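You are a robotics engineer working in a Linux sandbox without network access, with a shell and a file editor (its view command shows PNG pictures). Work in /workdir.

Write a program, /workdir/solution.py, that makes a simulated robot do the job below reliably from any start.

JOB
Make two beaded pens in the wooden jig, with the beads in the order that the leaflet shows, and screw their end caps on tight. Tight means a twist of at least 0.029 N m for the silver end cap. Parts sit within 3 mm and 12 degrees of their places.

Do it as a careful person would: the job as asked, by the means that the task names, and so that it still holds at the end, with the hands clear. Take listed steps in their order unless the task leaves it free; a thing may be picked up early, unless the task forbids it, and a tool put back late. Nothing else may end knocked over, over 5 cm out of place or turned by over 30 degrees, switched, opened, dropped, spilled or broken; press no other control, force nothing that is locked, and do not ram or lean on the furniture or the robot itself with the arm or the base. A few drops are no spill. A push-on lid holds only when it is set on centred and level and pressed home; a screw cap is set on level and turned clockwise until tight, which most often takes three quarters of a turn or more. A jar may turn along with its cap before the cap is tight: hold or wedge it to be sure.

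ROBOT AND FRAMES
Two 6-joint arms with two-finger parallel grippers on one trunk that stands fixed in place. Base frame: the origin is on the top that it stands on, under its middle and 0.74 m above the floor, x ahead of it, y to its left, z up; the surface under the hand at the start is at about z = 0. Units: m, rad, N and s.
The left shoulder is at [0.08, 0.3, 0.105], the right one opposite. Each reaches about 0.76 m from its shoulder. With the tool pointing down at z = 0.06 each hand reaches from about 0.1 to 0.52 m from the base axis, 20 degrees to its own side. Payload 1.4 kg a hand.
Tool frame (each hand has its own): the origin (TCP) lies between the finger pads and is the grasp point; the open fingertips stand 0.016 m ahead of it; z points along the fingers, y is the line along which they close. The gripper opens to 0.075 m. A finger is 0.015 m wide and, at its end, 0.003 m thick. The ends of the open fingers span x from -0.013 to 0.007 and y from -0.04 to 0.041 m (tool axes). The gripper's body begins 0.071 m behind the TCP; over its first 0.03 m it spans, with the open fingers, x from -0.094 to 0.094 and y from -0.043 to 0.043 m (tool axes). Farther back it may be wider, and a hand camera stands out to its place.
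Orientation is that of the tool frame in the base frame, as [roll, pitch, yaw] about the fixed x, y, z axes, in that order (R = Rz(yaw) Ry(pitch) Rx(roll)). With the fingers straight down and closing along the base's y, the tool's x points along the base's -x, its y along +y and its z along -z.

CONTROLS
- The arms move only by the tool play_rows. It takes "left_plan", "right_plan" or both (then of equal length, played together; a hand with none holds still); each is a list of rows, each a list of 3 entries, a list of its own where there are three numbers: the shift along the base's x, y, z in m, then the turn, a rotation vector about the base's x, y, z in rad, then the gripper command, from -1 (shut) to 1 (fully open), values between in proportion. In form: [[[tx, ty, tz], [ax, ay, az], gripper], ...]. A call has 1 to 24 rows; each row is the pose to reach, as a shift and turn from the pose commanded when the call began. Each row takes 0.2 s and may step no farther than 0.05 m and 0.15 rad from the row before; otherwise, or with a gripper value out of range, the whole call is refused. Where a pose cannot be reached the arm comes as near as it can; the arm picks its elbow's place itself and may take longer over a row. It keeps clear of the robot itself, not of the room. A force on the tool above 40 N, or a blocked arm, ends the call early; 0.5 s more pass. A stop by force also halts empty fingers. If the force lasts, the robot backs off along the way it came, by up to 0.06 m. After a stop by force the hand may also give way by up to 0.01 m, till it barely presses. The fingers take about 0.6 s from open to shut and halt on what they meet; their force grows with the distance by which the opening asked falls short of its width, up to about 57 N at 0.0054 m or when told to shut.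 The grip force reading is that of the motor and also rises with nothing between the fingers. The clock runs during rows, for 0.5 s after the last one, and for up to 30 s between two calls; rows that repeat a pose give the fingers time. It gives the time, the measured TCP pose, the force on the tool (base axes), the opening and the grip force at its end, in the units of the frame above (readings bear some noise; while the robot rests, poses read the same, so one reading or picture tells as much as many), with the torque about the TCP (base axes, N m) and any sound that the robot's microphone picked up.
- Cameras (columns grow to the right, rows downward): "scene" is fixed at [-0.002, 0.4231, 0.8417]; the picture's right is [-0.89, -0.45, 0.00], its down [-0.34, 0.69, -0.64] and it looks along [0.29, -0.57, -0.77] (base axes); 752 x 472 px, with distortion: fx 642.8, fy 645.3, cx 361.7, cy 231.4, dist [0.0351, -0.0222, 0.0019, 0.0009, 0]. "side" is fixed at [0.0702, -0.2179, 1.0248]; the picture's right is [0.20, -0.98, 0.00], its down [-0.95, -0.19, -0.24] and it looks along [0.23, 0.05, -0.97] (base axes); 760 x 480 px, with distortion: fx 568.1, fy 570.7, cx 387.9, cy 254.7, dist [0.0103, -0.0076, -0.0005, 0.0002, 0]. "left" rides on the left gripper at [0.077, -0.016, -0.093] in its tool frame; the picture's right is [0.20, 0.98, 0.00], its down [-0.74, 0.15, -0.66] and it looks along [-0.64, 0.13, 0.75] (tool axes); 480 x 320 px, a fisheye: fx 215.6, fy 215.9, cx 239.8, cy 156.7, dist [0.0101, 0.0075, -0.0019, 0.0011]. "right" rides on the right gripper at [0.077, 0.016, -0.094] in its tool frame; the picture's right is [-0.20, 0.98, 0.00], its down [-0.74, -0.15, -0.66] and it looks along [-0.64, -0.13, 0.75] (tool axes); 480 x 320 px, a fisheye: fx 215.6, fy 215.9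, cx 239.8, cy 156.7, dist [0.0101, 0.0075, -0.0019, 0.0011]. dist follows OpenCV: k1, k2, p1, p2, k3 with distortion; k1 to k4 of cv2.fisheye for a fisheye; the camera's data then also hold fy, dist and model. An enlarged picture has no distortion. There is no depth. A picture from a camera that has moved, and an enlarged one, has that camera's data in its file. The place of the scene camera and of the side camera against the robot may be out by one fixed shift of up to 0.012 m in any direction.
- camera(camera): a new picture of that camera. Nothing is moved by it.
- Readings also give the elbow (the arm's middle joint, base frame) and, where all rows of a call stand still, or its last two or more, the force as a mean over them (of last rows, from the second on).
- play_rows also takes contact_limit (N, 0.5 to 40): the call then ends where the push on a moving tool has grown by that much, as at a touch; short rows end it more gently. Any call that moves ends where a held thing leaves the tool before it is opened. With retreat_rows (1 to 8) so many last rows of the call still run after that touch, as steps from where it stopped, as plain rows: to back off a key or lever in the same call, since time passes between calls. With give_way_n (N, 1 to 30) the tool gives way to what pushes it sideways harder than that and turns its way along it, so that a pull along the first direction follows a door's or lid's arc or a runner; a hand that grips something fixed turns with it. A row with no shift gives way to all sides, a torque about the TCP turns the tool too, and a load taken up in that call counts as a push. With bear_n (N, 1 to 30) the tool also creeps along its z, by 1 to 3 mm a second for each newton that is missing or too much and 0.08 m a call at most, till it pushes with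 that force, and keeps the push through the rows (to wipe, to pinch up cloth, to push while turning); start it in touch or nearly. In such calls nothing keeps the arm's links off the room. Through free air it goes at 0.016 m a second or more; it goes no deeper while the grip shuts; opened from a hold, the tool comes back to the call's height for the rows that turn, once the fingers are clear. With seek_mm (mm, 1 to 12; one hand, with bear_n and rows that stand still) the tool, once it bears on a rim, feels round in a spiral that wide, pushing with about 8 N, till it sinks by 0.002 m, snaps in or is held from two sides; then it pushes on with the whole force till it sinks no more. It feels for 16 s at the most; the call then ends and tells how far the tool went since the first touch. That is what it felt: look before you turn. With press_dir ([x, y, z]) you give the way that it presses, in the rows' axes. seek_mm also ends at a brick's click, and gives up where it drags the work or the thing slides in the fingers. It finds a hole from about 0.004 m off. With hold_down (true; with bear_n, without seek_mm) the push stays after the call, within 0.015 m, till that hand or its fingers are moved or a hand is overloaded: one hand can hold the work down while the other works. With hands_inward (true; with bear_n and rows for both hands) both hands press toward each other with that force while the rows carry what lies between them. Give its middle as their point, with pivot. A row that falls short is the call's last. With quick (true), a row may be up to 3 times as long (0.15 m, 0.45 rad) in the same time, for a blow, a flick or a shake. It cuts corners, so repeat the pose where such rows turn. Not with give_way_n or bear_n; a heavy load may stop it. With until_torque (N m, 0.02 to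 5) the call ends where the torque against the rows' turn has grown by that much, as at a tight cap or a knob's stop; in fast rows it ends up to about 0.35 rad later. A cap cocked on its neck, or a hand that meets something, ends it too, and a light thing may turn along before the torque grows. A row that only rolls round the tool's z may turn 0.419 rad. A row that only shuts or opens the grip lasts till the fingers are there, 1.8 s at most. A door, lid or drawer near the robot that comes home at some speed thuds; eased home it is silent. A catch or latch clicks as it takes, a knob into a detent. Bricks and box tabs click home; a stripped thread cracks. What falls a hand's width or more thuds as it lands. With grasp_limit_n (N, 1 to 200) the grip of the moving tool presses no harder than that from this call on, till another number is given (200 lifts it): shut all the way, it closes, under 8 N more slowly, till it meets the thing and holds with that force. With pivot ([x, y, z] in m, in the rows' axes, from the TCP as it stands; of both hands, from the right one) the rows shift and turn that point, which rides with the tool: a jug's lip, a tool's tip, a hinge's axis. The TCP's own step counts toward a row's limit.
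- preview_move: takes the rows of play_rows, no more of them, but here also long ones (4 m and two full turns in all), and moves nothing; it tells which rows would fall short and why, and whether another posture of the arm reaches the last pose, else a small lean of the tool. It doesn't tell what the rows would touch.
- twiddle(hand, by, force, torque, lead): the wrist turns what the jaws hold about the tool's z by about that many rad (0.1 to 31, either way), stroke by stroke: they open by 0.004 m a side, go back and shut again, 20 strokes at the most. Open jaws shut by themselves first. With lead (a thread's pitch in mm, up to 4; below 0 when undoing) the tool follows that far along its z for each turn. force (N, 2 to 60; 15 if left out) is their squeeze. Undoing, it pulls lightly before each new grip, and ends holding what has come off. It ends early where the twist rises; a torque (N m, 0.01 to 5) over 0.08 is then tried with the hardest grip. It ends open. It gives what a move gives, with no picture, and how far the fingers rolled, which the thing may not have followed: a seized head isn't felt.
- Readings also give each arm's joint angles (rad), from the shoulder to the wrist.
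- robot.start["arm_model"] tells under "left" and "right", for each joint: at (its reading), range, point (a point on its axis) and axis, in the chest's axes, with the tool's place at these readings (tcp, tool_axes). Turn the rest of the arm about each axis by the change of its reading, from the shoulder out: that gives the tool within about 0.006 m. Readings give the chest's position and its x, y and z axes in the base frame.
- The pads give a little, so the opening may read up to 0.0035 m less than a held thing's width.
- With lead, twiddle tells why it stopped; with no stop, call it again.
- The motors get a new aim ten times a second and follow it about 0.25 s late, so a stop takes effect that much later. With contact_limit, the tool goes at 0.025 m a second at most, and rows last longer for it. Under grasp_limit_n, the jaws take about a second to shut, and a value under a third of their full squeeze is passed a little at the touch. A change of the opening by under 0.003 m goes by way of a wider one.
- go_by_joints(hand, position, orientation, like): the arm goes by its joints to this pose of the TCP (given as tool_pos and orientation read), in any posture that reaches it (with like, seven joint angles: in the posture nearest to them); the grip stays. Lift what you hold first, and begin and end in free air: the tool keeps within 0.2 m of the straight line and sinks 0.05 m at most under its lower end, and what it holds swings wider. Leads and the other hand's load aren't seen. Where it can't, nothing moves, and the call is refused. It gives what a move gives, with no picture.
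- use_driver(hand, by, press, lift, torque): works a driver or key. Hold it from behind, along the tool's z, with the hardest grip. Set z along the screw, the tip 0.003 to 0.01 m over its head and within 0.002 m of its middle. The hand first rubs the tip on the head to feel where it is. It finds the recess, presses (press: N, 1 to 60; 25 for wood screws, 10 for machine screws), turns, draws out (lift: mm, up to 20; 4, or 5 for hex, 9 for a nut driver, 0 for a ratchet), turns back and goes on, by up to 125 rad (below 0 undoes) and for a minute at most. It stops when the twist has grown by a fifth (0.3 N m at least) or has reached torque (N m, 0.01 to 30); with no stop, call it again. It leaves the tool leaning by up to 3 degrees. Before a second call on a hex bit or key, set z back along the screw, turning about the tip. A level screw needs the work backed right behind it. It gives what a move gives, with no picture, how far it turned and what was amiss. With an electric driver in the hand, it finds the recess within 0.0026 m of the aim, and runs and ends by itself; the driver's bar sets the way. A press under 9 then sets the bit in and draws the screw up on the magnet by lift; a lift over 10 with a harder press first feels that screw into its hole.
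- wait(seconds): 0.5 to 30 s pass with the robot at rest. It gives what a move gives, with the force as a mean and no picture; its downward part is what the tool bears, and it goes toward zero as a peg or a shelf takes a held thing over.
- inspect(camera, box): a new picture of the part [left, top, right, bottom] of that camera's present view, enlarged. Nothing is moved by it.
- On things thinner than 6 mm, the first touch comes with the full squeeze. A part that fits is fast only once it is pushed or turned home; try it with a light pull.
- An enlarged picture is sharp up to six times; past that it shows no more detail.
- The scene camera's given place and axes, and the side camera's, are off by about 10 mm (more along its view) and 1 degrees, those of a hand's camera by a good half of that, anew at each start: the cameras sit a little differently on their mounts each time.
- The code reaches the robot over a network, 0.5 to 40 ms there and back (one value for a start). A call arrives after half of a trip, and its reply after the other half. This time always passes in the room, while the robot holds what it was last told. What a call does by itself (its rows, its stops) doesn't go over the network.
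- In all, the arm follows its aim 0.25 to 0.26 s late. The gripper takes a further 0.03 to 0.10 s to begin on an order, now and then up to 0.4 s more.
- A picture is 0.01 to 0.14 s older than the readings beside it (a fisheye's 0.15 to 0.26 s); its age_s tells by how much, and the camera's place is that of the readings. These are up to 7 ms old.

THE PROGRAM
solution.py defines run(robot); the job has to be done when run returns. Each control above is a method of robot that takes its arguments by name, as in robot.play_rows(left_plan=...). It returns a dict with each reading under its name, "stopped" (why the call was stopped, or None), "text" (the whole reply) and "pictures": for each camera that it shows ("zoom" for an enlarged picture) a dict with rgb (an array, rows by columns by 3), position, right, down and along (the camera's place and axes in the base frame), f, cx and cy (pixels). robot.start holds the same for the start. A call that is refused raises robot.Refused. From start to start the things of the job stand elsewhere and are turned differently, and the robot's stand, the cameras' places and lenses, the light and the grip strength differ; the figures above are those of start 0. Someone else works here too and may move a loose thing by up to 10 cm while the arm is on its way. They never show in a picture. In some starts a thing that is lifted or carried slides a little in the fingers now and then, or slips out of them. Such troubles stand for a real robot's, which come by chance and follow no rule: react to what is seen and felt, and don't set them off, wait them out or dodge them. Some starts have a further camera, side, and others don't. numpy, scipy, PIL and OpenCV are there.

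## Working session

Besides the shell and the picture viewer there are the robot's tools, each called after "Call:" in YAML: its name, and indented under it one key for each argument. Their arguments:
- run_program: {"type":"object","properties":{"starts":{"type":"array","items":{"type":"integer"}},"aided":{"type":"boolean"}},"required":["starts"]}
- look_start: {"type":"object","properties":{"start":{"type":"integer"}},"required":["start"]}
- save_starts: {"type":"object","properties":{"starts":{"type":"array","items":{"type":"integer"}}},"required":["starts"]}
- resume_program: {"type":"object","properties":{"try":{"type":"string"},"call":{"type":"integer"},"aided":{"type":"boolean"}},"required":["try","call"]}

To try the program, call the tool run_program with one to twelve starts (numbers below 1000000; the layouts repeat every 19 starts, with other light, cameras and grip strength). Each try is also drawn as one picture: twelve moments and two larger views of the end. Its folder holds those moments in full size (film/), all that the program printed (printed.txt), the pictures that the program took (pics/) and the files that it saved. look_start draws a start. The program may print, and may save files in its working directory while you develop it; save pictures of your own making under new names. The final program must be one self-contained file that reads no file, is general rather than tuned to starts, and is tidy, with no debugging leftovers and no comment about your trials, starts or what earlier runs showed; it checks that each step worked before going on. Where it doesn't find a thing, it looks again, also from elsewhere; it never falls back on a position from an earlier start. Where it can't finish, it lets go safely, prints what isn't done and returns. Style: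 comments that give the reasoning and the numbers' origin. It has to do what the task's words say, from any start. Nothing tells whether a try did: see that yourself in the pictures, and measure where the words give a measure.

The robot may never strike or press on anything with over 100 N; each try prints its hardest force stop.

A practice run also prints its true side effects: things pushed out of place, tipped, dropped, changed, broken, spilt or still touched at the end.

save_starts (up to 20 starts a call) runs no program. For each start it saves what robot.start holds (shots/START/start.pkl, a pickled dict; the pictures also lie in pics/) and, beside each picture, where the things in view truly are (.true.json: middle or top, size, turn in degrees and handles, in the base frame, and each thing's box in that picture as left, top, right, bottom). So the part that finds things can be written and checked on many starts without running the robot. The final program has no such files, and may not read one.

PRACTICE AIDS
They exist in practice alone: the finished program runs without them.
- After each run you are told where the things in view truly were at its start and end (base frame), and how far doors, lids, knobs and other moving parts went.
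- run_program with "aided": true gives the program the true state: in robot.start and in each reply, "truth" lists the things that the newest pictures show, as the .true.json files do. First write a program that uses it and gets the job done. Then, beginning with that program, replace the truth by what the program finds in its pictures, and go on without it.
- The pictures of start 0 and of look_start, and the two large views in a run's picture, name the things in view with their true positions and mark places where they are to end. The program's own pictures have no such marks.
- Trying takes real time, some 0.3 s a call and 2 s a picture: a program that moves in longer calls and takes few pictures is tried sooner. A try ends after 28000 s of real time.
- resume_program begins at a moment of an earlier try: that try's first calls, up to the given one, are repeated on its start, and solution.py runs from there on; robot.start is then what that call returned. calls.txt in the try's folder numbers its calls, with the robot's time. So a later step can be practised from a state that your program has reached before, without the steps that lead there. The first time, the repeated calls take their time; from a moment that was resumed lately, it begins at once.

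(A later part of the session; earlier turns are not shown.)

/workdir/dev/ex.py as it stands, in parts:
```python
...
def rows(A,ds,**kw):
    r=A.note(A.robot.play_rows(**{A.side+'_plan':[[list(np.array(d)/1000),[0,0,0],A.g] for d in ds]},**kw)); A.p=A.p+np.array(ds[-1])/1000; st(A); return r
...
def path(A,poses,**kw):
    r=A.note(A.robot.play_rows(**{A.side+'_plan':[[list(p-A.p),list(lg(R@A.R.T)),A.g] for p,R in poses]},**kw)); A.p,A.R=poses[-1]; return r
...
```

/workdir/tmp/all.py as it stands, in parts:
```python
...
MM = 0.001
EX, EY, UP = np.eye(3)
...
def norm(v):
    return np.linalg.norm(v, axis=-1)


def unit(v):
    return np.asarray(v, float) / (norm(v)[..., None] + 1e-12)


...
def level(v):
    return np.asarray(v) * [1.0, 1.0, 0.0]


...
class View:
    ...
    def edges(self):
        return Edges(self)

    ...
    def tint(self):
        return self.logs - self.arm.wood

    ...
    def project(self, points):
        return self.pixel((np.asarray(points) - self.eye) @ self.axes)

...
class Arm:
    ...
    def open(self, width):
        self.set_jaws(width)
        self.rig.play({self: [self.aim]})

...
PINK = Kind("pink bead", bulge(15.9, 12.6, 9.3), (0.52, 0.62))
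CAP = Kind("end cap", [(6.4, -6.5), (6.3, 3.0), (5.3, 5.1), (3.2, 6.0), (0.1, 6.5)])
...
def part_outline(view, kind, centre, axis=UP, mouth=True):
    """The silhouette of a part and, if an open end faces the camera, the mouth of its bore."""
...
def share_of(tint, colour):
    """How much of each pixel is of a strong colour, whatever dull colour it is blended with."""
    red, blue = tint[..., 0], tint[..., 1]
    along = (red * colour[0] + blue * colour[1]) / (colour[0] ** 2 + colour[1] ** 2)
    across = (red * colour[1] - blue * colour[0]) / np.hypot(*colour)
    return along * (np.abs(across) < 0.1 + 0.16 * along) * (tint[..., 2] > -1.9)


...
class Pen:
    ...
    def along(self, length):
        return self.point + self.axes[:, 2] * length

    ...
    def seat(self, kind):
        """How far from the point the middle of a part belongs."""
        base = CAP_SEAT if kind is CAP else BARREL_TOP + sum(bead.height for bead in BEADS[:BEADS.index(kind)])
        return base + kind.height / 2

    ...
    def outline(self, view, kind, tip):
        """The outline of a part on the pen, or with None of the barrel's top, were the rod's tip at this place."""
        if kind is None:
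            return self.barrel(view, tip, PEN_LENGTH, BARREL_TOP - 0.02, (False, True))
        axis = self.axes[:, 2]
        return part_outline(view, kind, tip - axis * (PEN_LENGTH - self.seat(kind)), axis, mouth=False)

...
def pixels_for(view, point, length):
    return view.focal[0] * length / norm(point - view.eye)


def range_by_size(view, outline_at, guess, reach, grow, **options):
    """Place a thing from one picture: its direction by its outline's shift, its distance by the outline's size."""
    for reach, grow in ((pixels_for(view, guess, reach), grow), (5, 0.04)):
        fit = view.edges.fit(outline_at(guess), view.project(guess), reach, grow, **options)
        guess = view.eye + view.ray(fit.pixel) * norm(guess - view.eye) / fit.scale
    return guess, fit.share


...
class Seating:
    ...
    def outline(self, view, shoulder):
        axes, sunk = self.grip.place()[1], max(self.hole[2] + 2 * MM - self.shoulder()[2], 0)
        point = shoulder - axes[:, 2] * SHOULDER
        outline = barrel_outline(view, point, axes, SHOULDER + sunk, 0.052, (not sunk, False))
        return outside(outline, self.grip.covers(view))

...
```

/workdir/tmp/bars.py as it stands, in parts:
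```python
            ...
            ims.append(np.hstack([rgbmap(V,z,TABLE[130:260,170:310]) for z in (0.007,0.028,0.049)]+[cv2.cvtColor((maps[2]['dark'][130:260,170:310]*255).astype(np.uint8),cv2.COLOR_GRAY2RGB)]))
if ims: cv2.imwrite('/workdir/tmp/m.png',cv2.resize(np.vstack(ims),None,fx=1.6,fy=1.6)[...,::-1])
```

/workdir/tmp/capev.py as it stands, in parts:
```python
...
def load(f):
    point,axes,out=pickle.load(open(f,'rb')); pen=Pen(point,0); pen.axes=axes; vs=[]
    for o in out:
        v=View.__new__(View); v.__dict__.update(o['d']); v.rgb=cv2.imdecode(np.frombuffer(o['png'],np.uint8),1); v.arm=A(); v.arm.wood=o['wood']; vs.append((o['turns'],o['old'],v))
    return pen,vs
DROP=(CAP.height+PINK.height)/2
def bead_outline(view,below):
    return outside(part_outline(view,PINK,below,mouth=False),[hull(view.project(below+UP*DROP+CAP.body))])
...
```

```bash
cd /workdir && python3 - <<'E'
import pickle,numpy as np
res=pickle.load(open('tmp/capres.pkl','rb'))
for f,r in res.items():
    print(f[13:-4],' '.join('%5.1f'%x for x in r[:17,3]))
E
```

```text
start209_489   2.2   2.0   1.9   1.7   1.6   2.3   1.3   1.1   1.0   0.8   0.6   1.2   1.1   1.2   1.0   0.9   1.0
start209_691   2.2   2.0   1.9   1.7   1.6   1.4   1.4   1.2   1.0   0.9   0.7   0.6   0.5   0.5   0.5   0.5   0.5
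start210_578   1.9   2.2   2.1   1.9   1.4   1.2   1.5   1.0   0.7   1.0   0.5   0.4   0.5   0.2   0.1   0.1   0.1
start210_774   2.1   1.9   1.8   1.6   1.5   1.3   1.2   1.1   0.9   0.8   0.6   0.4   0.2   0.3   0.3   0.3   0.3
start211_486   2.0   2.0   1.8   1.7   1.5   1.4   1.2   1.0   0.9   0.8   0.7   0.5   0.1   0.3   0.5   0.3   0.2
start211_722   2.2   2.0   1.8   1.6   1.5   1.3   1.2   1.0   0.8   0.6   0.6   0.4   0.2   0.2   0.2   0.2   0.2
start212_534   1.9   1.7   1.6   2.3   1.3   1.1   1.0   0.8   0.7   0.5   1.2   0.3   0.1   0.0   0.0  -0.0   0.0
start212_722   2.2   2.0   1.9   1.7   1.5   1.4   1.2   1.1   1.0   0.8   0.7   0.5   0.3   0.3   0.3   0.3   0.3
start213_498   2.2   2.0   1.7   2.5   2.5   1.3   1.2   1.0   0.9   0.8   0.6   0.4   0.4   0.3   1.2   0.1   0.2
start213_691   2.2   2.2   2.0   1.7   1.6   1.5   1.3   1.2   1.0   1.0   0.8   0.6   0.5   0.5   0.4   0.3   0.4
start214_505   2.0   2.5   1.7   2.3   2.1   1.2   1.2   1.0   1.4   1.3   1.2   1.0   0.3   0.8   0.9   0.8   0.9
start214_712   2.0   2.1   1.8   0.6   1.6   1.4   1.2   1.1   0.9   0.8   0.7   0.5   0.3   0.3   0.2   0.2   0.3
start215_526   2.0   2.1   2.2   2.5   2.4   2.3   1.1   1.0   1.6   0.8   1.4   0.4   1.1   1.1   1.0   1.0   0.2
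start215_735   2.0   2.0   1.8   1.7   1.6   1.4   1.2   1.0   0.9   0.8   0.6   0.4   0.2   0.4   0.2   0.2   0.4
start216_602   1.9   2.5   2.4   2.3   1.4   2.0   1.2   1.0   0.9   1.5   1.2   1.1   0.9   0.9   0.9   0.9   0.1
start216_794   2.3   2.0   1.8   1.7   1.5   1.4   1.2   1.0   0.9   0.7   0.6   0.4   0.3   0.2   0.1   0.2   0.2
start217_476   2.5   2.8   1.8   2.5   2.4   1.3   1.2   1.0   0.8   0.7   0.5   0.4   1.0   1.1   0.2   0.2   1.0
start217_653   1.9   1.8   1.7   1.6   1.5   1.3   1.2   1.0   0.9   0.7   0.6   0.4   0.3   0.3   0.2   0.2   0.2
start218_491   1.8   1.8   2.5   1.5   2.1   2.0   1.0   0.9   0.8   1.5   1.3   1.2   1.1   1.0   0.2   0.2   0.2
start218_691   2.1   2.0   1.8   1.6   1.5   1.3   1.2   1.1   0.9   0.7   0.6   0.4   0.3   0.1   0.2   0.2   0.2
start219_534   2.2   2.0   1.9   1.6   1.4   1.3   0.9   0.8   0.6   0.5   0.4   1.1   0.1  -0.0   0.0  -0.1  -0.0
start219_719   2.1   2.0   1.8   1.6   1.5   1.3   1.2   0.9   0.8   0.6   0.5   0.4   0.2   0.2   0.1   0.2   0.2
start220_511   2.2   2.6   2.5   2.4   2.2   2.1   1.1   0.8   0.7   0.6   0.5   0.2   0.8   0.0   0.0   0.0   0.0
start220_694   2.0   2.3   2.1   1.9   1.7   1.5   1.4   1.2   1.1   0.8   0.7   0.5   0.4   0.5   0.4   0.3   0.3
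start221_487   1.7   2.0   1.5   1.3   2.1   1.1   1.0   0.8   0.5   1.1   1.0   0.9   0.7   0.7  -0.2  -0.2  -0.1
start221_683   1.7   1.9   1.8   1.6   1.4   1.2   1.1   1.0   0.9   0.7   0.5   0.5   0.5   0.4   0.4   0.4   0.4
start222_525   2.2   1.8   2.3   1.4   1.3   1.1   1.0   0.9   0.8   1.1   0.4   0.4   0.1   0.6   0.0   0.0   0.6
start222_715   2.1   2.0   1.8   1.5   1.5   1.4   1.2   1.2   1.0   0.7   0.6   0.4   0.2   0.7   0.6   0.6   0.6
start223_505   2.5   2.1   1.8   1.7   1.5   1.5   1.3   1.1   0.9   0.9   0.7   0.5   0.4   0.4   0.4   0.4   0.4
start223_823   1.7   1.6   1.6
start223_856   1.9   1.8   1.6   1.5   1.4   1.6   0.9   0.9   0.9   0.5   0.4   0.3   0.1   0.2   0.2  -0.0   0.1
start224_548   2.1   2.4   3.2   3.0   2.9   1.8   1.0   2.4   0.7   0.6   0.5   0.3   0.7   1.5   0.7  -0.1   0.6
start224_735   2.1   2.0   1.8   1.7   1.5   1.3   1.2   1.0   0.9   0.7   0.5   0.4   0.2   0.2   0.2   0.2   0.2
start225_507   2.2   1.9   2.4   1.6   1.5   1.4   1.2   1.0   0.8   0.7   0.6   0.5   0.3   0.2   0.2   0.2   0.3
start225_685   2.0   2.0   1.8   1.6   1.5   1.4   1.2   1.1   0.9   0.7   0.6   0.5   0.2   0.1   0.2   0.1   0.2
start226_578   1.9   2.4   2.3   2.2   2.0   1.9   1.7   1.6   1.4   1.2   1.2   1.0   0.9   0.8   0.8   0.8   0.8
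start226_757   2.1   2.2   2.0   1.9   1.7   1.5   1.3   1.2   1.1   0.9   0.7   0.5   0.4   0.4   0.4   0.4   0.4
start227_561   2.1   2.1   1.9   1.7   1.4   1.2   1.1   0.9   0.9   0.7   0.5   0.4   0.2   0.2   0.2   0.1   0.1
start227_759   2.4   2.0   1.8   1.6   1.4   1.3   1.1   1.1   1.1   0.8   0.7   0.5   0.3   0.3   0.3   0.3   0.3
```

```bash
cd /workdir && cat > tmp/capev2.py <<'E'
import sys; sys.path[:0]=['/workdir/tmp']
from capev import *
def upper(view,outline,at,lim):
    up=unit(np.diff(view.project([at,at+0.01*UP]),axis=0)[0]); return outline[outline[:,2:]@up>lim]
def see(view,centre,reach,variants):
    both=lambda at: np.r_[part_outline(view,CAP,at+UP*(DROP+1*MM)),bead_outline(view,at)]
    fit=view.edges.fit(both(centre-UP*DROP),view.project(centre-UP*DROP),pixels_for(view,centre,reach),0.06)
    b0=view.eye+view.ray(fit.pixel)*norm(centre-UP*DROP-view.eye)/fit.scale
    out=[]
    for lim in variants:
        below,share=range_by_size(view,lambda at:upper(view,bead_outline(view,at),at,lim),b0,2.5*MM,0.04)
        cap=below+UP*(DROP+1*MM)
        f=view.edges.fit(upper(view,part_outline(view,CAP,cap),cap,-0.3),view.project(cap),pixels_for(view,cap,2.5*MM))
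        ray=view.ray(f.pixel); c=view.eye+ray*norm(level(below-view.eye))/norm(level(ray))
        out.append((c,(c[2]-below[2]-DROP)/MM,f.share,share))
    return out
res={}
for f in sorted(glob.glob('tmp/caps/*.pkl')):
    pen,vs=load(f); centre=pen.along(pen.seat(CAP)); rows=[]
    for t,old,v in vs:
        out=see(v,centre,10*MM,(-0.85,-0.65))
        rows.append([t,old,out[0][1],out[1][1],out[1][3],out[0][2],out[1][2],*((out[1][0]-centre)/MM)]); centre=out[1][0]
    res[f]=rows=np.array(rows); t=rows[:,0]; model=-0.5*np.minimum(t,3.75)
    print(os.path.basename(f)[4:-4],' '.join('%.2f/%.2f'%(np.std(rows[:,k]-model),np.ptp(rows[:,k]-model)) for k in(2,3)),rows[:,4:7].min(0).round(2),'max step',np.abs(rows[1:,7:]).max(0).round(1),' '.join('%4.1f'%x for x in rows[:17,3]),flush=True)
E
export PYTHONWARNINGS=ignore; time python3 tmp/capev2.py
```

```text
start209_489 0.34/0.96 0.31/0.77 [0.89 0.58 0.53] max step [1.3 3.8 1.9]  2.2  2.0  1.8  1.7  1.5  2.1  1.9  1.0  0.9  0.7  0.6  1.1  0.9  0.9  0.7  0.8  0.8
start209_691 0.08/0.28 0.09/0.28 [0.9  0.64 0.63] max step [0.9 1.8 0.5]  2.0  1.8  1.8  1.6  1.5  1.3  1.3  1.1  0.9  0.8  0.6  0.5  0.4  0.4  0.4  0.4  0.4
start210_578 0.18/0.61 0.21/0.66 [0.81 0.53 0.53] max step [1.7 2.6 1.6]  1.8  2.2  2.1  1.9  1.7  1.7  1.1  1.0  0.8  1.0  0.8  0.6  0.5  0.2  0.1  0.1  0.0
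start210_774 0.03/0.09 0.03/0.10 [0.95 0.49 0.49] max step [1.2 1.2 0.3]  2.0  1.9  1.8  1.6  1.5  1.3  1.1  1.0  0.9  0.7  0.6  0.4  0.2  0.2  0.2  0.2  0.2
start211_486 0.13/0.68 0.12/0.59 [0.78 0.58 0.58] max step [4.  2.3 0.5]  1.9  2.0  1.8  1.6  1.5  1.3  1.2  1.0  0.9  0.8  0.7  0.5  0.2  0.2  0.7  0.2  0.2
start211_722 0.04/0.16 0.04/0.17 [0.97 0.63 0.62] max step [2.  2.3 0.5]  2.2  2.0  1.8  1.6  1.4  1.3  1.2  1.0  0.8  0.6  0.6  0.4  0.2  0.2  0.2  0.2  0.2
start212_534 0.24/0.79 0.35/0.81 [0.92 0.62 0.61] max step [2.1 4.4 1.8]  2.7  1.7  2.3  2.1  1.3  1.1  1.0  0.8  0.7  0.5  1.1  1.0  0.7  0.6  0.7  0.6  0.7
start212_722 0.03/0.10 0.03/0.10 [0.96 0.62 0.62] max step [0.9 1.6 0.7]  2.2  2.0  1.8  1.6  1.5  1.3  1.2  1.1  1.0  0.8  0.7  0.5  0.3  0.3  0.3  0.3  0.3
start213_498 0.23/1.07 0.38/0.88 [0.84 0.57 0.45] max step [1.1 4.7 2.6]  2.2  2.0  2.5  2.5  2.2  2.1  1.2  1.0  0.9  0.7  0.5  1.2  0.3  1.0  1.0  0.9  0.9
start213_691 0.10/0.43 0.11/0.54 [0.89 0.61 0.62] max step [0.9 1.7 0.6]  1.8  2.1  1.9  1.7  1.5  1.4  1.3  1.2  1.0  0.9  0.7  0.5  0.5  0.4  0.4  0.3  0.3
start214_505 0.31/0.83 0.31/0.83 [0.84 0.54 0.54] max step [2.5 4.6 1.4]  2.1  2.5  1.7  2.3  2.2  1.2  1.1  1.0  1.4  1.3  1.2  1.0  0.9  0.8  0.9  0.8  0.9
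start214_712 0.05/0.25 0.31/1.38 [0.69 0.61 0.52] max step [7.7 3.2 2.1]  2.0  2.1  1.9  0.4  1.6  1.4  1.2  1.1  1.0  0.8  0.6  0.5  0.3  0.3  0.3  0.2  0.3
start215_526 0.40/1.06 0.35/1.02 [0.7  0.54 0.55] max step [1.9 4.  1.7]  2.0  2.1  2.7  2.4  2.3  2.2  1.9  0.9  1.5  0.8  1.3  0.4  1.0  1.0  0.9  0.9  0.8
start215_735 0.05/0.22 0.08/0.36 [0.69 0.64 0.63] max step [2.2 2.1 0.8]  2.0  2.0  1.9  1.7  1.6  1.4  1.2  1.1  0.9  0.8  0.6  0.4  0.2  0.2  0.2  0.2 -0.0
start216_602 0.33/0.96 0.28/1.00 [0.91 0.58 0.58] max step [1.  4.3 1.3]  1.8  2.5  2.3  2.2  1.4  1.9  1.9  1.7  0.9  1.4  1.1  1.0  0.9  0.8  0.8  0.8  0.8
start216_794 0.05/0.27 0.05/0.26 [0.97 0.62 0.61] max step [1.9 1.6 0.7]  2.2  2.0  1.8  1.7  1.5  1.3  1.2  1.0  0.9  0.7  0.6  0.4  0.3  0.2  0.1  0.2  0.2
start217_476 0.33/0.82 0.35/0.79 [0.92 0.57 0.56] max step [0.8 4.1 2. ]  2.3  2.6  1.7  2.4  2.2  2.0  1.9  1.0  0.8  0.7  0.5  0.3  0.9  0.9  0.9  0.9  0.8
start217_653 0.07/0.26 0.07/0.27 [0.92 0.61 0.61] max step [1.5 1.7 1.5]  1.9  1.8  1.7  1.6  1.4  1.3  1.2  1.0  0.9  0.7  0.6  0.4  0.3  0.3  0.2  0.2  0.2
start218_491 0.29/0.97 0.37/1.00 [0.91 0.64 0.51] max step [1.3 5.2 1.6]  1.8  1.8  2.3  1.4  2.0  1.9  1.0  0.9  1.5  0.6  1.2  1.0  0.9  0.9  0.8  0.9  0.9
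start218_691 0.04/0.14 0.04/0.13 [0.87 0.58 0.56] max step [0.9 1.4 0.6]  2.1  2.0  1.8  1.6  1.5  1.3  1.2  1.1  0.9  0.7  0.6  0.4  0.3  0.1  0.2  0.2  0.2
start219_534 0.20/0.87 0.35/0.93 [0.84 0.56 0.49] max step [1.3 3.5 1.9]  2.1  1.9  1.9  2.3  2.1  1.2  0.9  0.8  0.6  0.4  0.4  1.0  0.8  0.7  0.7  0.6  0.7
start219_719 0.04/0.15 0.05/0.13 [0.95 0.65 0.64] max step [1.6 0.7 0.8]  2.0  1.9  1.7  1.6  1.4  1.3  1.2  0.9  0.7  0.6  0.4  0.3  0.2  0.1  0.1  0.1  0.1
start220_511 0.37/0.98 0.31/0.92 [0.84 0.53 0.52] max step [3.1 1.8 1.9]  2.1  2.4  2.4  2.2  2.1  1.9  1.1  0.7  0.7  0.5  1.0  0.8  0.7  0.6  0.6  0.6  0.7
start220_694 0.11/0.45 0.10/0.40 [0.92 0.7  0.69] max step [1.8 2.9 0.9]  1.9  2.2  2.0  1.8  1.6  1.5  1.3  1.1  1.0  0.8  0.6  0.4  0.3  0.4  0.2  0.2  0.2
start221_487 0.38/1.07 0.42/1.19 [0.76 0.59 0.59] max step [1.3 2.8 2.2]  1.6  2.0  2.2  1.3  2.2  2.0  0.9  0.7  0.4  1.1  1.0  0.8  0.7  0.7 -0.2 -0.2  0.6
start221_683 0.15/0.67 0.16/0.71 [0.87 0.59 0.59] max step [1.8 1.  1. ]  1.6  1.8  1.8  1.6  1.5  1.2  1.0  1.0  0.8  0.6  0.5  0.5  0.5  0.3  0.4  0.4  0.4
start222_525 0.25/0.74 0.28/0.71 [0.78 0.59 0.58] max step [3.5 4.  1.1]  2.2  1.8  2.3  1.5  1.3  1.1  1.0  1.0  0.8  1.1  0.4  0.4  0.7  0.6  0.7  0.0  0.6
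start222_715 0.15/0.49 0.14/0.42 [0.82 0.58 0.53] max step [2.8 1.7 1.6]  2.1  1.9  1.8  1.5  1.4  1.3  1.1  1.1  0.9  0.7  0.5  0.4  0.2  0.5  0.5  0.5  0.4
start223_505 0.09/0.34 0.06/0.20 [0.83 0.54 0.52] max step [1.  0.9 0.5]  2.2  2.0  1.7  1.6  1.4  1.4  1.3  1.1  0.8  0.8  0.6  0.4  0.3  0.3  0.3  0.3  0.3
start223_823 0.03/0.07 0.02/0.05 [0.9  0.48 0.48] max step [1.5 0.8 0.4]  1.6  1.5  1.6
start223_856 0.45/1.18 0.41/1.21 [0.66 0.57 0.54] max step [1.5 5.3 0.5]  2.3  2.8  1.7  2.5  1.6  1.0  0.9  1.0  0.9  0.5  1.3  0.3  0.1  0.2  0.2  0.0  0.9
start224_548 0.61/1.84 0.31/1.00 [0.61 0.48 0.54] max step [1.1 2.3 1.4]  1.8  1.5  2.1  1.9  1.7  1.7  0.8  0.6  0.6  0.4  0.6  0.4  0.7  0.4  0.8  0.0  0.1
start224_735 0.02/0.09 0.03/0.08 [0.97 0.54 0.52] max step [0.6 0.8 0.6]  2.1  1.9  1.8  1.6  1.5  1.3  1.2  1.0  0.9  0.7  0.5  0.4  0.2  0.2  0.2  0.2  0.2
start225_507 0.16/0.72 0.29/0.97 [0.69 0.59 0.61] max step [1.8 2.8 2.1]  1.8  1.9  2.5  2.3  2.2  1.4  1.2  1.0  0.7  0.7  0.4  0.5  0.2  0.3  0.2  0.1  0.1
start225_685 0.07/0.21 0.07/0.21 [0.95 0.48 0.46] max step [1.6 2.1 0.5]  1.9  2.0  1.8  1.6  1.5  1.3  1.2  1.0  0.8  0.7  0.6  0.5  0.2  0.0  0.2  0.1  0.1
start226_578 0.34/0.82 0.24/0.82 [0.9  0.53 0.53] max step [0.9 3.8 1.2]  1.9  1.7  2.3  2.2  2.0  1.8  1.7  1.6  1.4  1.2  1.1  1.0  0.9  0.8  0.8  0.8  0.8
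start226_757 0.06/0.28 0.05/0.25 [0.9  0.62 0.61] max step [1.3 2.4 0.5]  2.1  2.2  2.0  1.9  1.7  1.6  1.4  1.2  1.1  0.9  0.8  0.6  0.5  0.4  0.5  0.5  0.4
start227_561 0.08/0.28 0.08/0.28 [0.95 0.5  0.5 ] max step [1.6 1.9 0.5]  2.1  2.0  1.9  1.6  1.4  1.2  1.0  0.8  0.9  0.7  0.5  0.4  0.2  0.2  0.2  0.1  0.1
start227_759 0.07/0.37 0.08/0.39 [0.94 0.68 0.67] max step [1.7 1.4 0.7]  2.3  2.0  1.7  1.6  1.3  1.2  1.1  1.1  1.0  0.8  0.6  0.5  0.3  0.3  0.3  0.2  0.2
real	1m46.876s
user	1m5.097s
sys	0m25.324s
```

```bash
cd /workdir && cat > tmp/capev3.py <<'E'
import sys; sys.path[:0]=['/workdir/tmp']
from capev import *
ims=[]
for f,idx in (('060_start213_498',(1,3)),('061_start217_476',(2,3)),('060_start213_691',(1,)),('064_start224_548',(3,))):
    pen,vs=load(f'tmp/caps/{f}.pkl'); centre=pen.along(pen.seat(CAP))
    for i,(t,old,v) in enumerate(vs[:max(idx)+1]):
        below,share,out=see(v,centre,10*MM,(-0.3,)); centre=out[0][0]
        if i in idx:
            im=cv2.resize(v.rgb,None,fx=2,fy=2,interpolation=cv2.INTER_CUBIC)
            for o in (bead_outline(v,below),part_outline(v,CAP,centre)):
                for p in o[:,:2]: cv2.circle(im,tuple(np.round(p*2+0.5).astype(int)),1,(0,255,0),-1)
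            c=(v.project(below+6*MM*UP)*2).astype(int); im=im[max(c[1]-330,0):,max(c[0]-250,0):][:660,:500][::-1,::-1,::-1].copy()
            cv2.putText(im,f'{f[9:]} {i} {out[0][1]:.1f} d{norm(below-v.eye)*1000:.0f}',(3,20),0,0.7,(0,255,255),2); ims.append(cv2.resize(im,(500,660)))
cv2.imwrite('tmp/m.png',np.vstack([np.hstack(ims[:3]),np.hstack(ims[3:])]))
E
export PYTHONWARNINGS=ignore; python3 tmp/capev3.py
```

```text
(no output)
```

View /workdir/tmp/m.png

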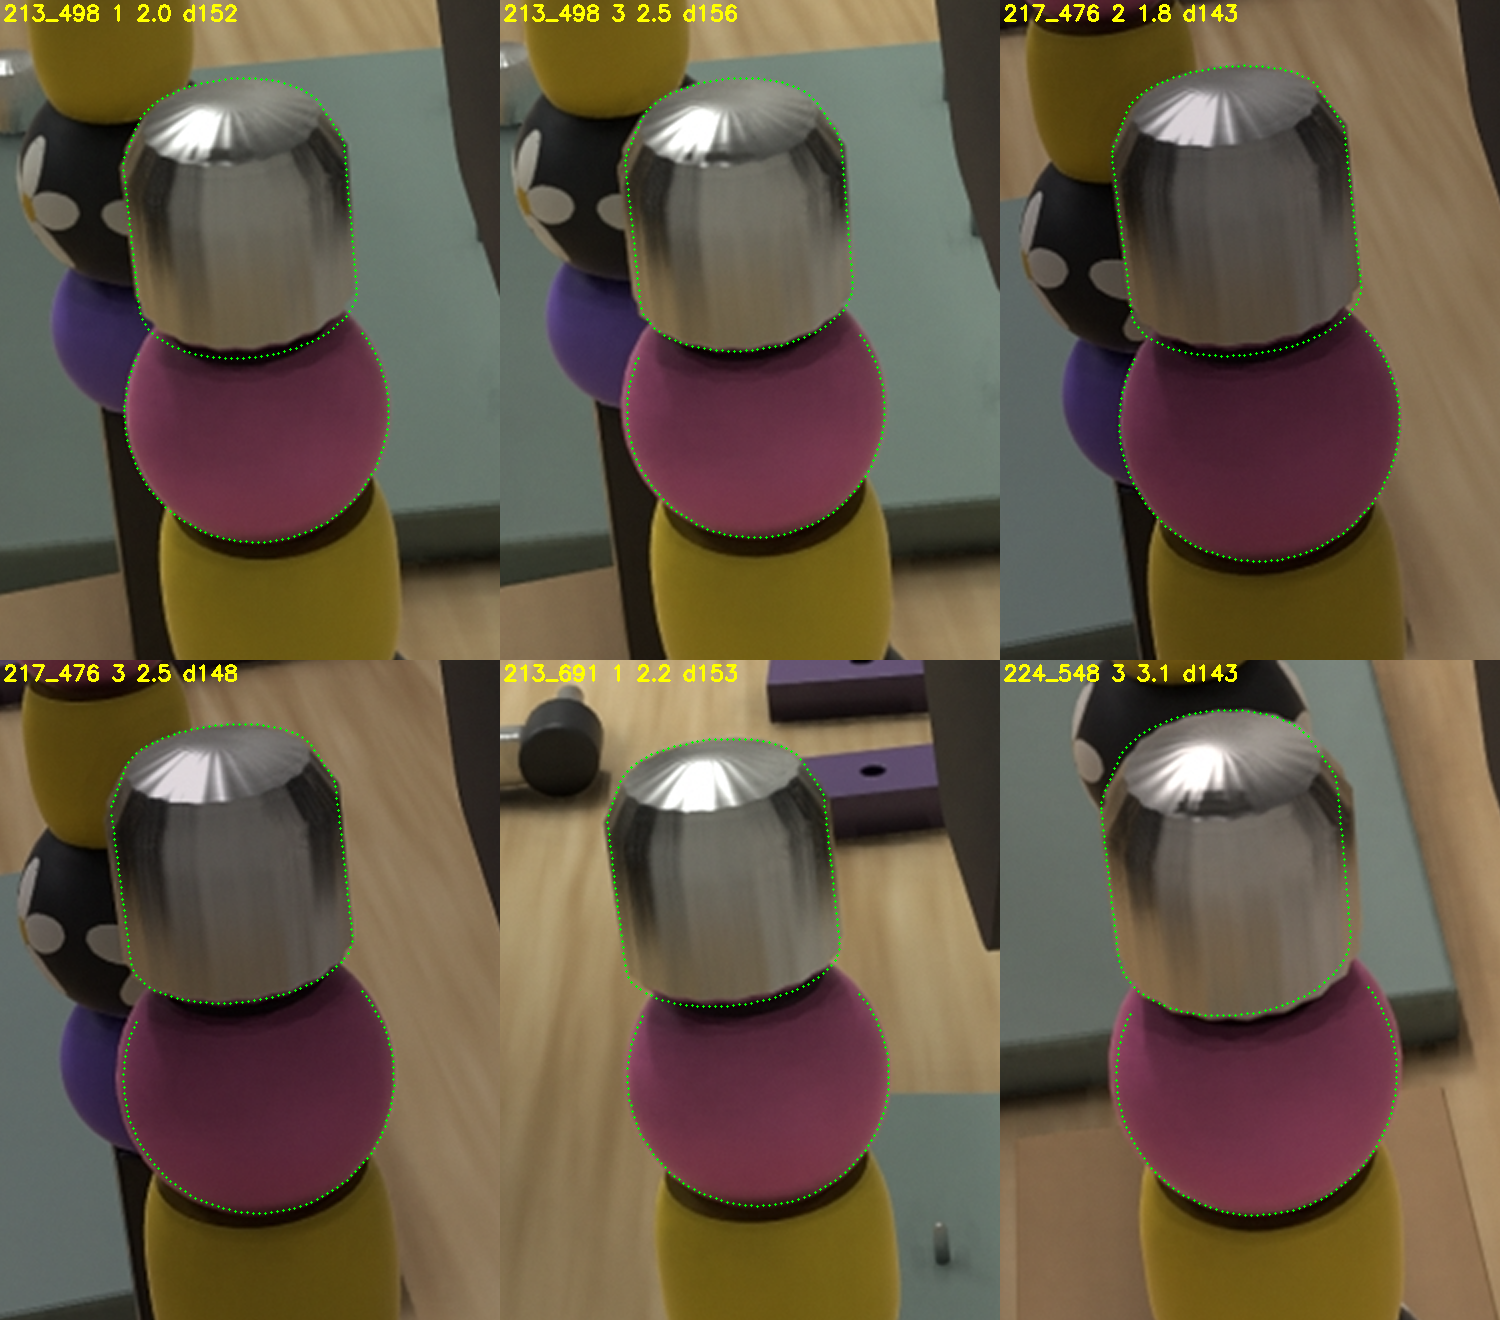

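```bash
cd /workdir && cat > tmp/capev4.py <<'E'
import sys; sys.path[:0]=['/workdir/tmp']
from capev import *
def stack(view,cap):
    return np.r_[part_outline(view,CAP,cap),bead_outline(view,cap-UP*(DROP+1*MM))]
def gap(view,cap,far,lim):
    """heights on the upright at the level distance of `far`"""
    on=lambda ray: view.eye+ray*norm(level(far-view.eye))/norm(level(ray))
    cap=on(cap-view.eye); bead=cap-UP*(DROP+1*MM); up=unit(view.project(cap)-view.project(bead)); z=[]
    for kind,at,sign in ((CAP,cap,1),(PINK,bead,-1)):
        o=part_outline(view,kind,at,mouth=False)
        z.append(on(view.ray(view.edges.fit(o[sign*o[:,2:]@up>lim],view.project(at),pixels_for(view,at,2.5*MM)).pixel))[2])
    return (z[0]-z[1]-DROP)/MM
for f in sorted(glob.glob('tmp/caps/*.pkl')):
    pen,vs=load(f); centre=pen.along(pen.seat(CAP)); rows=[]; first=None
    for t,old,v in vs:
        cap,share=range_by_size(v,lambda at:stack(v,at),centre,10*MM,0.06)
        if first is None: first=cap
        rows.append([t,old,gap(v,cap,first,-0.3),gap(v,cap,first,0.1),share,*((cap-centre)/MM)])
        centre=v.eye+unit(cap-v.eye)*(0.8*norm(centre-v.eye)+0.2*norm(cap-v.eye)) if len(rows)>1 else cap
    rows=np.array(rows); t=rows[:,0]; model=-0.5*np.minimum(t,3.75)
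    print(os.path.basename(f)[9:-4],' '.join('%.2f/%.2f'%(np.std(rows[:,k]-model),np.ptp(rows[:,k]-model)) for k in(2,3)),'%.2f'%rows[:,4].min(),'step',np.abs(rows[1:,5:]).max(0).round(1),' '.join('%4.1f'%x for x in rows[:17,3]),flush=True)
E
export PYTHONWARNINGS=ignore; time python3 tmp/capev4.py
```

```text
209_489 0.08/0.35 0.09/0.36 0.57 step [1.  5.  3.8]  2.7  2.7  2.5  2.4  2.2  2.1  1.9  1.6  1.4  1.4  1.2  1.0  0.9  1.0  0.7  0.6  0.8
209_691 0.13/0.59 0.14/0.61 0.49 step [1.7 5.7 3.7]  2.9  3.3  3.2  3.0  2.7  2.6  2.6  2.3  2.1  2.0  1.8  1.6  1.7  1.6  1.6  1.6  1.6
210_578 0.50/1.69 0.38/1.39 0.50 step [1.4 3.4 1.4]  1.0  0.8  0.7  0.2  1.2 -0.0 -0.2 -0.5 -0.5 -0.7  0.4 -1.2 -0.7 -1.0 -0.9 -0.8 -0.8
210_774 0.18/0.66 0.18/0.68 0.45 step [4.3 2.2 2.3]  1.1  0.9  0.9  0.6  0.7  0.8  0.7  0.1  0.2  0.0 -0.5 -0.7 -0.6 -0.6 -0.7 -0.7 -0.6
211_486 0.15/0.56 0.38/1.78 0.44 step [3.6 3.9 1.1]  0.9  0.6  0.6  0.5  0.4  0.4  0.3  0.1  0.0 -0.2 -0.5 -0.8 -0.5 -1.0  0.7 -0.8 -0.8
211_722 0.17/0.74 0.18/0.82 0.50 step [3.3 2.9 1. ]  1.9  2.3  1.4  1.3  1.2  1.0  0.7  0.7  0.6  0.5  0.4  0.1 -0.0  0.2  0.1  0.0  0.1
212_534 0.15/0.66 0.15/0.66 0.53 step [1.5 3.4 1.6]  1.2  1.4  1.2  1.3  1.0  1.0  0.7  0.7  0.5  0.3  0.1  0.1 -0.1 -0.1 -0.2 -0.0 -0.2
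212_722 0.32/1.18 0.19/0.66 0.51 step [3.8 2.5 3.1]  1.2  1.0  0.7  0.5  0.2  0.1 -0.1 -0.4 -0.2 -0.5 -0.6 -0.8 -1.0 -0.6 -0.7 -0.5 -0.7
213_498 0.10/0.37 0.10/0.37 0.55 step [0.6 3.1 2.2]  1.1  1.0  0.6  0.6  0.4  0.2  0.1 -0.0 -0.1 -0.3 -0.4 -0.5 -0.6 -0.6 -0.7 -0.9 -0.7
213_691 0.11/0.48 0.10/0.50 0.48 step [0.9 5.6 3.6]  1.1  0.9  0.9  0.7  0.6  0.4  0.2  0.1 -0.1 -0.1 -0.4 -0.8 -0.6 -0.6 -0.5 -0.8 -0.7
214_505 0.16/0.72 0.16/0.72 0.53 step [1.3 3.8 3.3]  1.2  1.3  1.3  1.2  0.9  0.8  0.7  0.4  0.3  0.2  0.1 -0.2 -0.1  0.0 -0.2 -0.1 -0.1
214_712 0.37/1.66 0.42/1.90 0.42 step [4.4 2.2 1.4]  2.1  0.7  1.0  0.8  0.6  0.5  1.8  0.1 -0.2 -0.2 -0.4 -0.5 -0.6 -0.5 -0.6 -0.6 -0.6
215_526 0.12/0.48 0.12/0.48 0.55 step [1.4 6.2 4.4]  1.0  0.7  0.6  0.6  0.3  0.1 -0.4 -0.4 -0.6 -0.6 -0.8 -1.0 -1.1 -1.1 -1.1 -1.1 -1.1
215_735 0.22/0.82 0.55/1.58 0.50 step [4.  1.6 1.5]  2.0  1.6  1.4  1.2  1.2  0.7  0.4  0.3  0.0 -0.2 -0.1 -0.2  0.9  0.9 -0.0  0.8  0.9
216_602 0.17/0.73 0.17/0.73 0.52 step [0.9 4.7 2.1]  1.1  0.6  0.9  0.8  0.5  0.4  0.5  0.3  0.3  0.1 -0.2 -0.3 -0.5 -0.5 -0.6 -0.5 -0.5
216_794 0.13/0.60 0.13/0.60 0.53 step [2.  1.5 1. ]  2.2  2.7  2.5  2.3  2.1  1.9  1.9  1.7  1.4  1.3  1.1  1.0  1.0  0.9  0.7  0.8  0.8
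217_476 0.15/0.70 0.15/0.71 0.53 step [0.6 3.1 1.8]  1.3  1.6  1.6  1.3  1.2  1.1  1.0  0.8  0.6  0.5  0.2  0.1  0.0  0.0  0.1 -0.0  0.1
217_653 0.17/0.68 0.18/0.67 0.45 step [1.  4.3 4. ]  1.0  1.3  1.1  1.0  0.9  0.8  0.7  0.4  0.3  0.2 -0.0 -0.3 -0.3 -0.3 -0.3 -0.3 -0.8
218_491 0.16/0.71 0.16/0.71 0.54 step [1.5 4.3 2.2]  1.0  0.5  0.5  0.7  0.7  0.3  0.2 -0.1 -0.3 -0.4 -0.6 -0.4 -0.7 -0.8 -0.9 -0.9 -0.9
218_691 0.20/0.79 0.20/0.80 0.52 step [2.7 2.  1.1]  2.0  1.7  1.4  1.3  1.2  1.0  1.1  1.0  0.6  0.6  0.2  0.1 -0.1 -0.3 -0.4 -0.2 -0.6
219_534 0.17/0.53 0.18/0.54 0.54 step [1.4 2.2 2.3]  2.3  1.9  1.9  1.7  1.5  1.4  0.9  0.7  0.6  0.4  0.2  0.2  0.2  0.0  0.1 -0.0 -0.1
219_719 0.15/0.65 0.15/0.66 0.51 step [5.5 1.2 4.7]  1.2  0.8  0.6  0.5  0.3  0.1  0.0 -0.5 -0.5 -0.4 -0.5 -0.7 -0.8 -0.7 -0.7 -0.8 -0.8
220_511 0.12/0.41 0.12/0.42 0.48 step [4.1 2.3 3.1]  1.2  1.3  0.9  0.8  0.6  0.5  0.4  0.3 -0.2 -0.2 -0.4 -0.3 -0.6 -0.8 -0.8 -0.8 -0.8
220_694 0.16/0.63 0.16/0.62 0.48 step [4.  5.1 4.4]  1.2  1.0  0.9  0.9  0.5  0.6  0.3  0.3  0.1 -0.2 -0.2 -0.2 -0.2 -0.7 -0.9 -0.8 -0.8
221_487 0.18/0.77 0.18/0.78 0.54 step [1.3 5.8 5.4]  1.1  1.4  1.3  1.2  1.1  1.0  0.9  0.6  0.2  0.1  0.0 -0.3 -0.5 -0.2 -0.2 -0.3 -0.3
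221_683 0.28/0.86 0.28/0.84 0.46 step [1.4 2.  1.6]  1.0  0.9  0.9  0.6  0.5  0.4  0.1 -0.1 -0.1 -0.2 -0.4 -0.3 -0.4 -0.0 -0.2 -0.1 -0.1
222_525 0.12/0.50 0.13/0.55 0.47 step [4.  2.4 1.4]  2.0  2.2  1.9  1.4  1.3  1.2  1.3  0.9  0.8  0.6  0.5  0.4  0.2  0.2  0.2 -0.1  0.1
222_715 0.16/0.67 0.17/0.72 0.58 step [2.8 2.5 1.8]  1.1  1.1  0.7  0.4  0.0  0.1 -0.0 -0.1 -0.3 -0.5 -0.2 -0.6 -0.6 -0.8 -0.8 -0.8 -0.8
223_505 0.15/0.54 0.15/0.54 0.46 step [2.2 4.  4.6]  3.0  2.9  2.4  2.5  2.2  2.1  1.9  1.5  1.5  1.3  1.1  1.1  0.9  0.9  1.2  1.1  1.0
223_823 0.14/0.34 0.15/0.37 0.46 step [1.5 2.1 1.8]  1.0  0.8  1.2
223_856 0.54/2.21 0.34/1.30 0.49 step [1.6 7.2 1.3]  1.1  0.1 -0.3 -0.7 -0.7 -1.0 -0.7 -0.8 -1.2 -1.2 -1.6 -1.5 -1.9 -2.0 -1.3 -1.2 -1.4
224_548 0.10/0.42 0.10/0.41 0.54 step [0.8 2.8 2.1]  1.1  1.1  0.9  0.8  0.6  0.4  0.4  0.2 -0.1 -0.3 -0.6 -0.5 -0.7 -0.7 -0.9 -0.8 -0.7
224_735 0.09/0.38 0.10/0.40 0.48 step [5.2 1.7 1.7]  1.7  1.4  1.1  1.1  0.7  0.7  0.5  0.4  0.2  0.1 -0.0 -0.1 -0.3 -0.4 -0.3 -0.2 -0.3
225_507 0.07/0.28 0.07/0.28 0.49 step [1.5 6.  5.2]  1.1  0.9  0.9  0.8  0.6  0.4  0.2  0.1 -0.1 -0.2 -0.3 -0.5 -0.5 -0.6 -0.7 -0.6 -0.6
225_685 0.25/1.10 0.33/1.32 0.47 step [4.9 1.8 3.2]  1.0  0.5  0.4  0.3  0.1 -0.1 -0.2 -0.3 -0.7 -1.2 -1.3 -1.6 -2.2 -1.0 -1.2 -1.1 -1.4
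226_578 0.15/0.61 0.15/0.60 0.51 step [1.  5.5 2.9]  0.9  1.2  1.0  0.7  0.8  0.7  0.3  0.5  0.1  0.1 -0.2 -0.2 -0.4 -0.5 -0.5 -0.4 -0.5
226_757 0.20/0.84 0.19/0.84 0.53 step [2.6 1.9 0.8]  2.1  1.9  1.9  1.5  1.3  1.2  0.9  0.6  0.2  0.5  0.2  0.3  0.1  0.1  0.3  0.1  0.0
227_561 0.16/0.53 0.16/0.55 0.40 step [3.4 2.  1.6]  2.1  1.5  1.6  1.7  1.6  1.1  0.8  0.7  0.9  0.9  0.5  0.4  0.1  0.3  0.3  0.1 -0.0
227_759 0.19/0.69 0.19/0.69 0.45 step [2.7 2.1 1.5]  1.2  1.0  0.7  0.8  0.8  0.5  0.4  0.5  0.0  0.2  0.0 -0.2 -0.2 -0.3 -0.2 -0.1 -0.2
real	1m15.999s
user	1m2.010s
sys	0m11.510s
```

```bash
cd /workdir && grep -n -A8 "^def share_of" src/*.py; cat > tmp/capev5.py <<'E'
import sys; sys.path[:0]=['/workdir/tmp']
from capev import *
def upper(view,outline,at,lim):
    up=unit(np.diff(view.project([at,at+0.01*UP]),axis=0)[0]); return outline[outline[:,2:]@up>lim]
def see(view,centre,reach):
    pink=copy.copy(view); pink.__dict__.pop('edges',None)
    t=view.tint(); pink.rgb=np.repeat(200*(1-np.clip(share_of(t,PINK.colour),0,1))[...,None],3,2)
    below,share=range_by_size(pink,lambda at:bead_outline(view,at),centre-UP*(DROP+1*MM),reach,0.08,dark=True)
    cap=below+UP*(DROP+1*MM)
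    f=view.edges.fit(upper(view,part_outline(view,CAP,cap),cap,-0.3),view.project(cap),pixels_for(view,cap,2.5*MM))
    ray=view.ray(f.pixel); c=view.eye+ray*norm(level(below-view.eye))/norm(level(ray))
    return c,(c[2]-below[2]-DROP)/MM,f.share,share
for f in sorted(glob.glob('tmp/caps/*.pkl')):
    pen,vs=load(f); centre=pen.along(pen.seat(CAP)); rows=[]
    for t,old,v in vs:
        c,g,s1,s2=see(v,centre,12*MM)
        rows.append([t,g,s1,s2,*((c-centre)/MM)]); centre=c
    rows=np.array(rows); t=rows[:,0]; model=-0.5*np.minimum(t,3.75)
    print(os.path.basename(f)[9:-4],' '.join('%.2f/%.2f'%(np.std(rows[:,k]-model),np.ptp(rows[:,k]-model)) for k in(1,)),rows[:,2:4].min(0).round(2),rows[0,4:].round(1),'step',np.abs(rows[1:,4:]).max(0).round(1),' '.join('%4.1f'%x for x in rows[:17,1]),flush=True)
E
export PYTHONWARNINGS=ignore; time python3 tmp/capev5.py
```

```text
src/d_calib.py:28:def share_of(tint, colour):
src/d_calib.py-29-    """How much of each pixel is of a strong colour, whatever dull colour it is blended with."""
src/d_calib.py-30-    red, blue = tint[..., 0], tint[..., 1]
src/d_calib.py-31-    along = (red * colour[0] + blue * colour[1]) / (colour[0] ** 2 + colour[1] ** 2)
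src/d_calib.py-32-    across = (red * colour[1] - blue * colour[0]) / np.hypot(*colour)
src/d_calib.py-33-    return along * (np.abs(across) < 0.1 + 0.16 * along) * (tint[..., 2] > -1.9)
src/d_calib.py-34-
src/d_calib.py-35-
src/d_calib.py-36-def coloured_beads(view, kind):
209_489 0.06/0.27 [0.61 0.88] [-2.  -2.  -0.3] step [0.7 0.6 0.5]  1.9  1.9  1.7  1.6  1.4  1.3  1.1  1.0  0.9  0.7  0.5  0.4  0.3  0.3  0.1  0.1  0.2
209_691 0.03/0.09 [0.6  0.92] [ 0.6  1.5 -1.3] step [0.9 1.8 0.5]  2.3  2.1  2.0  1.9  1.7  1.5  1.4  1.2  1.1  0.9  0.8  0.6  0.5  0.5  0.4  0.5  0.5
210_578 0.05/0.23 [0.59 0.81] [-0.7 -3.8  1.8] step [1.3 1.7 0.8]  2.0  1.8  1.8  1.6  1.5  1.3  1.1  1.0  0.8  0.7  0.5  0.3  0.2  0.3  0.2  0.2  0.2
210_774 0.06/0.23 [0.45 0.83] [-1.7 -0.6 -1.7] step [1.2 1.2 0.3]  2.2  2.0  2.0  1.8  1.7  1.5  1.4  1.2  1.1  0.9  0.8  0.6  0.4  0.4  0.4  0.4  0.4
211_486 0.08/0.26 [0.53 0.75] [-1.  -2.  -0.8] step [4.  2.3 0.5]  2.0  2.1  1.9  1.8  1.7  1.5  1.3  1.2  1.1  0.9  0.8  0.6  0.3  0.3  0.2  0.3  0.3
211_722 0.03/0.15 [0.55 0.8 ] [-0.   0.3 -1.1] step [1.8 2.2 0.5]  2.3  2.2  2.0  1.8  1.6  1.5  1.3  1.2  1.0  0.8  0.7  0.6  0.4  0.4  0.3  0.4  0.3
212_534 0.07/0.31 [0.61 0.88] [-1.4 -2.6  1.2] step [1.3 0.7 1. ]  1.7  1.7  1.6  1.5  1.3  1.1  1.0  0.9  0.7  0.6  0.5  0.3  0.1  0.1  0.1  0.1  0.1
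212_722 0.04/0.14 [0.61 0.87] [-1.7  1.6 -1.1] step [1.  1.6 0.7]  2.4  2.3  2.1  1.9  1.8  1.6  1.5  1.3  1.2  1.1  0.9  0.8  0.6  0.6  0.6  0.6  0.6
213_498 0.05/0.23 [0.57 0.86] [-2.6 -2.2  0.4] step [0.7 0.5 0.7]  2.2  1.9  1.6  1.6  1.5  1.3  1.2  1.0  0.9  0.7  0.6  0.4  0.3  0.3  0.3  0.2  0.2
213_691 0.03/0.10 [0.58 0.9 ] [-2.7 -2.3 -0.4] step [0.9 1.  0.4]  2.2  2.0  1.9  1.7  1.5  1.4  1.3  1.1  0.9  0.8  0.7  0.5  0.3  0.4  0.3  0.3  0.3
214_505 0.08/0.24 [0.59 0.75] [-0.9 -1.4  0.2] step [1.6 1.2 0.4]  1.8  1.7  1.7  1.5  1.2  1.1  1.0  0.9  0.8  0.7  0.5  0.3  0.2  0.2  0.2  0.1  0.1
214_712 0.04/0.18 [0.54 0.79] [-3.9  2.3 -1.2] step [4.  2.5 0.4]  2.2  2.2  2.0  1.8  1.7  1.5  1.3  1.2  1.1  0.9  0.8  0.6  0.5  0.4  0.4  0.4  0.4
215_526 0.05/0.16 [0.63 0.84] [-0.1 -2.8 -0. ] step [0.9 1.5 0.6]  1.8  1.8  1.6  1.5  1.4  1.2  0.9  0.8  0.6  0.6  0.4  0.2  0.1  0.0  0.1  0.0  0.0
215_735 0.04/0.15 [0.56 0.87] [-0.8  0.2 -1.1] step [1.1 2.1 0.4]  2.1  2.1  1.9  1.8  1.7  1.4  1.2  1.1  1.0  0.9  0.7  0.5  0.3  0.3  0.2  0.3  0.3
216_602 0.09/0.41 [0.65 0.79] [-1.2 -4.8  0.1] step [0.8 1.6 0.6]  1.8  1.8  1.7  1.6  1.4  1.3  1.3  1.1  0.8  0.6  0.5  0.4  0.2  0.2  0.2  0.1  0.2
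216_794 0.04/0.20 [0.58 0.9 ] [-1.3 -0.1 -0.9] step [1.8 1.5 0.7]  2.3  2.1  2.0  1.8  1.7  1.5  1.3  1.2  1.0  0.9  0.7  0.5  0.4  0.3  0.2  0.3  0.3
217_476 0.07/0.34 [0.66 0.85] [-2.   0.2 -0.4] step [0.3 2.8 0.4]  2.4  2.0  1.8  1.6  1.5  1.4  1.2  1.1  0.9  0.8  0.6  0.4  0.3  0.3  0.3  0.3  0.2
217_653 0.07/0.30 [0.59 0.81] [-2.1  1.1  0.8] step [1.6 1.7 1.5]  2.0  1.8  1.8  1.7  1.5  1.4  1.3  1.1  1.0  0.8  0.7  0.5  0.3  0.3  0.3  0.3  0.2
218_491 0.09/0.39 [0.63 0.86] [-1.5 -3.1 -0.3] step [1.3 2.4 0.5]  1.7  1.7  1.6  1.4  1.2  1.2  1.0  0.9  0.7  0.6  0.4  0.3  0.2  0.2  0.1  0.1  0.1bash: 11148 Killed                     python3 tmp/capev5.py

real	3m4.587s
user	0m37.778s
sys	1m12.343s
```

```bash
cd /workdir && grep -n "\.view\b\|Edges(" src/*.py dev/tail.txt; grep -n "sunk\|pen.tries\|gap_under" src/*.py | cut -c1-150; grep -n "def next_hole" -A12 src/h_survey.py
```

```text
src/b_arm.py:23:        return Edges(self)
src/c_shape.py:116:        self.view = view
src/c_shape.py:139:            image = np.zeros(self.view.size[::-1], np.float32)
src/c_shape.py:168:        outline = outline[self.view.holds(outline[:, :2], 3)]
src/c_shape.py:176:            return rows.view(float) + np.r_[anchor, 0, 0]
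src/d_calib.py:102:            seen = [(i, s) for i, mark in enumerate(marks) for s in mark.sightings if s.view.arm is arm]
src/d_calib.py:103:            tips = [(point, s) for point, s in self.tips if s.view.arm is arm]
src/d_calib.py:105:            groups.append((np.array([i for i, _ in seen], int), np.reshape([s.view.q for _, s in seen], (-1, 6)),
src/d_calib.py:158:        eyes = np.array([s.view.eye for s in sightings])
src/d_calib.py:159:        rays = np.array([s.view.axes @ s.direction for s in sightings])
src/d_calib.py:164:        members = {id(sightings[i].view): i for i in np.argsort(-apart[best]) if apart[best, i] < 1.5 * radius}
dev/tail.txt:32:    f = _fit(s, outline, anchor, reach, *a, **k); v = s.view
src/g_things.py:13:        self.sunk, self.tries, self.tight = 0.0, 0, False       # how the screwing of its cap has gone
src/g_things.py:146:def gap_under(view, cap):
src/h_y_fit.py:35:        axes, sunk = self.grip.place()[1], max(self.hole[2] + 2 * MM - self.shoulder()[2], 0)
src/h_y_fit.py:37:        outline = barrel_outline(view, point, axes, SHOULDER + sunk, 0.052, (not sunk, False))
src/i_job.py:518:        """Turn the cap, stroke by stroke, till it has sunk by its thread's length and the fingers slip on it.
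src/i_job.py:534:        turns, misses, gaps, before = 0, 0, [], pen.sunk
src/i_job.py:539:                gaps.append((turns, gap_under(view, cap)))
src/i_job.py:542:            log("cap", turns, share, gaps[-1][1] * 1000 if gaps else 0, cap - centre, pen.sunk * 1000)
src/i_job.py:555:            # It counts as tight if it had already sunk most of the way a turn and a half ago.
src/i_job.py:558:                pen.sunk = before + np.median([gap + PITCH * then for then, gap in gaps[:3]]) - np.median(earlier)
src/i_job.py:559:            pen.tight = turns > 5 and pen.sunk > 1.3 * MM
src/i_job.py:565:            pen.tries += 1
src/i_job.py:568:                pen.sunk = pen.tries = 0
src/i_job.py:585:            if CAP in pen.parts and not pen.tight and pen.tries < 3:
33:    def next_hole(self, arm):
34-        """The free hole that is farthest from an arm, so that it need not reach past the first pen later."""
35-        free = [index for index in (0, 1) if not self.pens[index]]
36-        return max(free, key=lambda index: norm(self.holes[index] - arm.chain.base))
37-
38-    def first_survey(self):
39-        """Sweep the table, calibrate the arms by the coloured beads and the fingertips, and map it."""
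40-        rig, arms = self.rig, self.rig.arms
41-        rig.play({arm: [np.r_[arm.q[0], SURVEY[2, 1:]]] for arm in arms})
42-        for arm in arms:
43-            arm.anchor()
44-        fingers = self.picture_fingers(OPEN / 4, [(-1, 1)]) + self.picture_fingers(OPEN, [(-1,), (1,)])
45-        views = []
```

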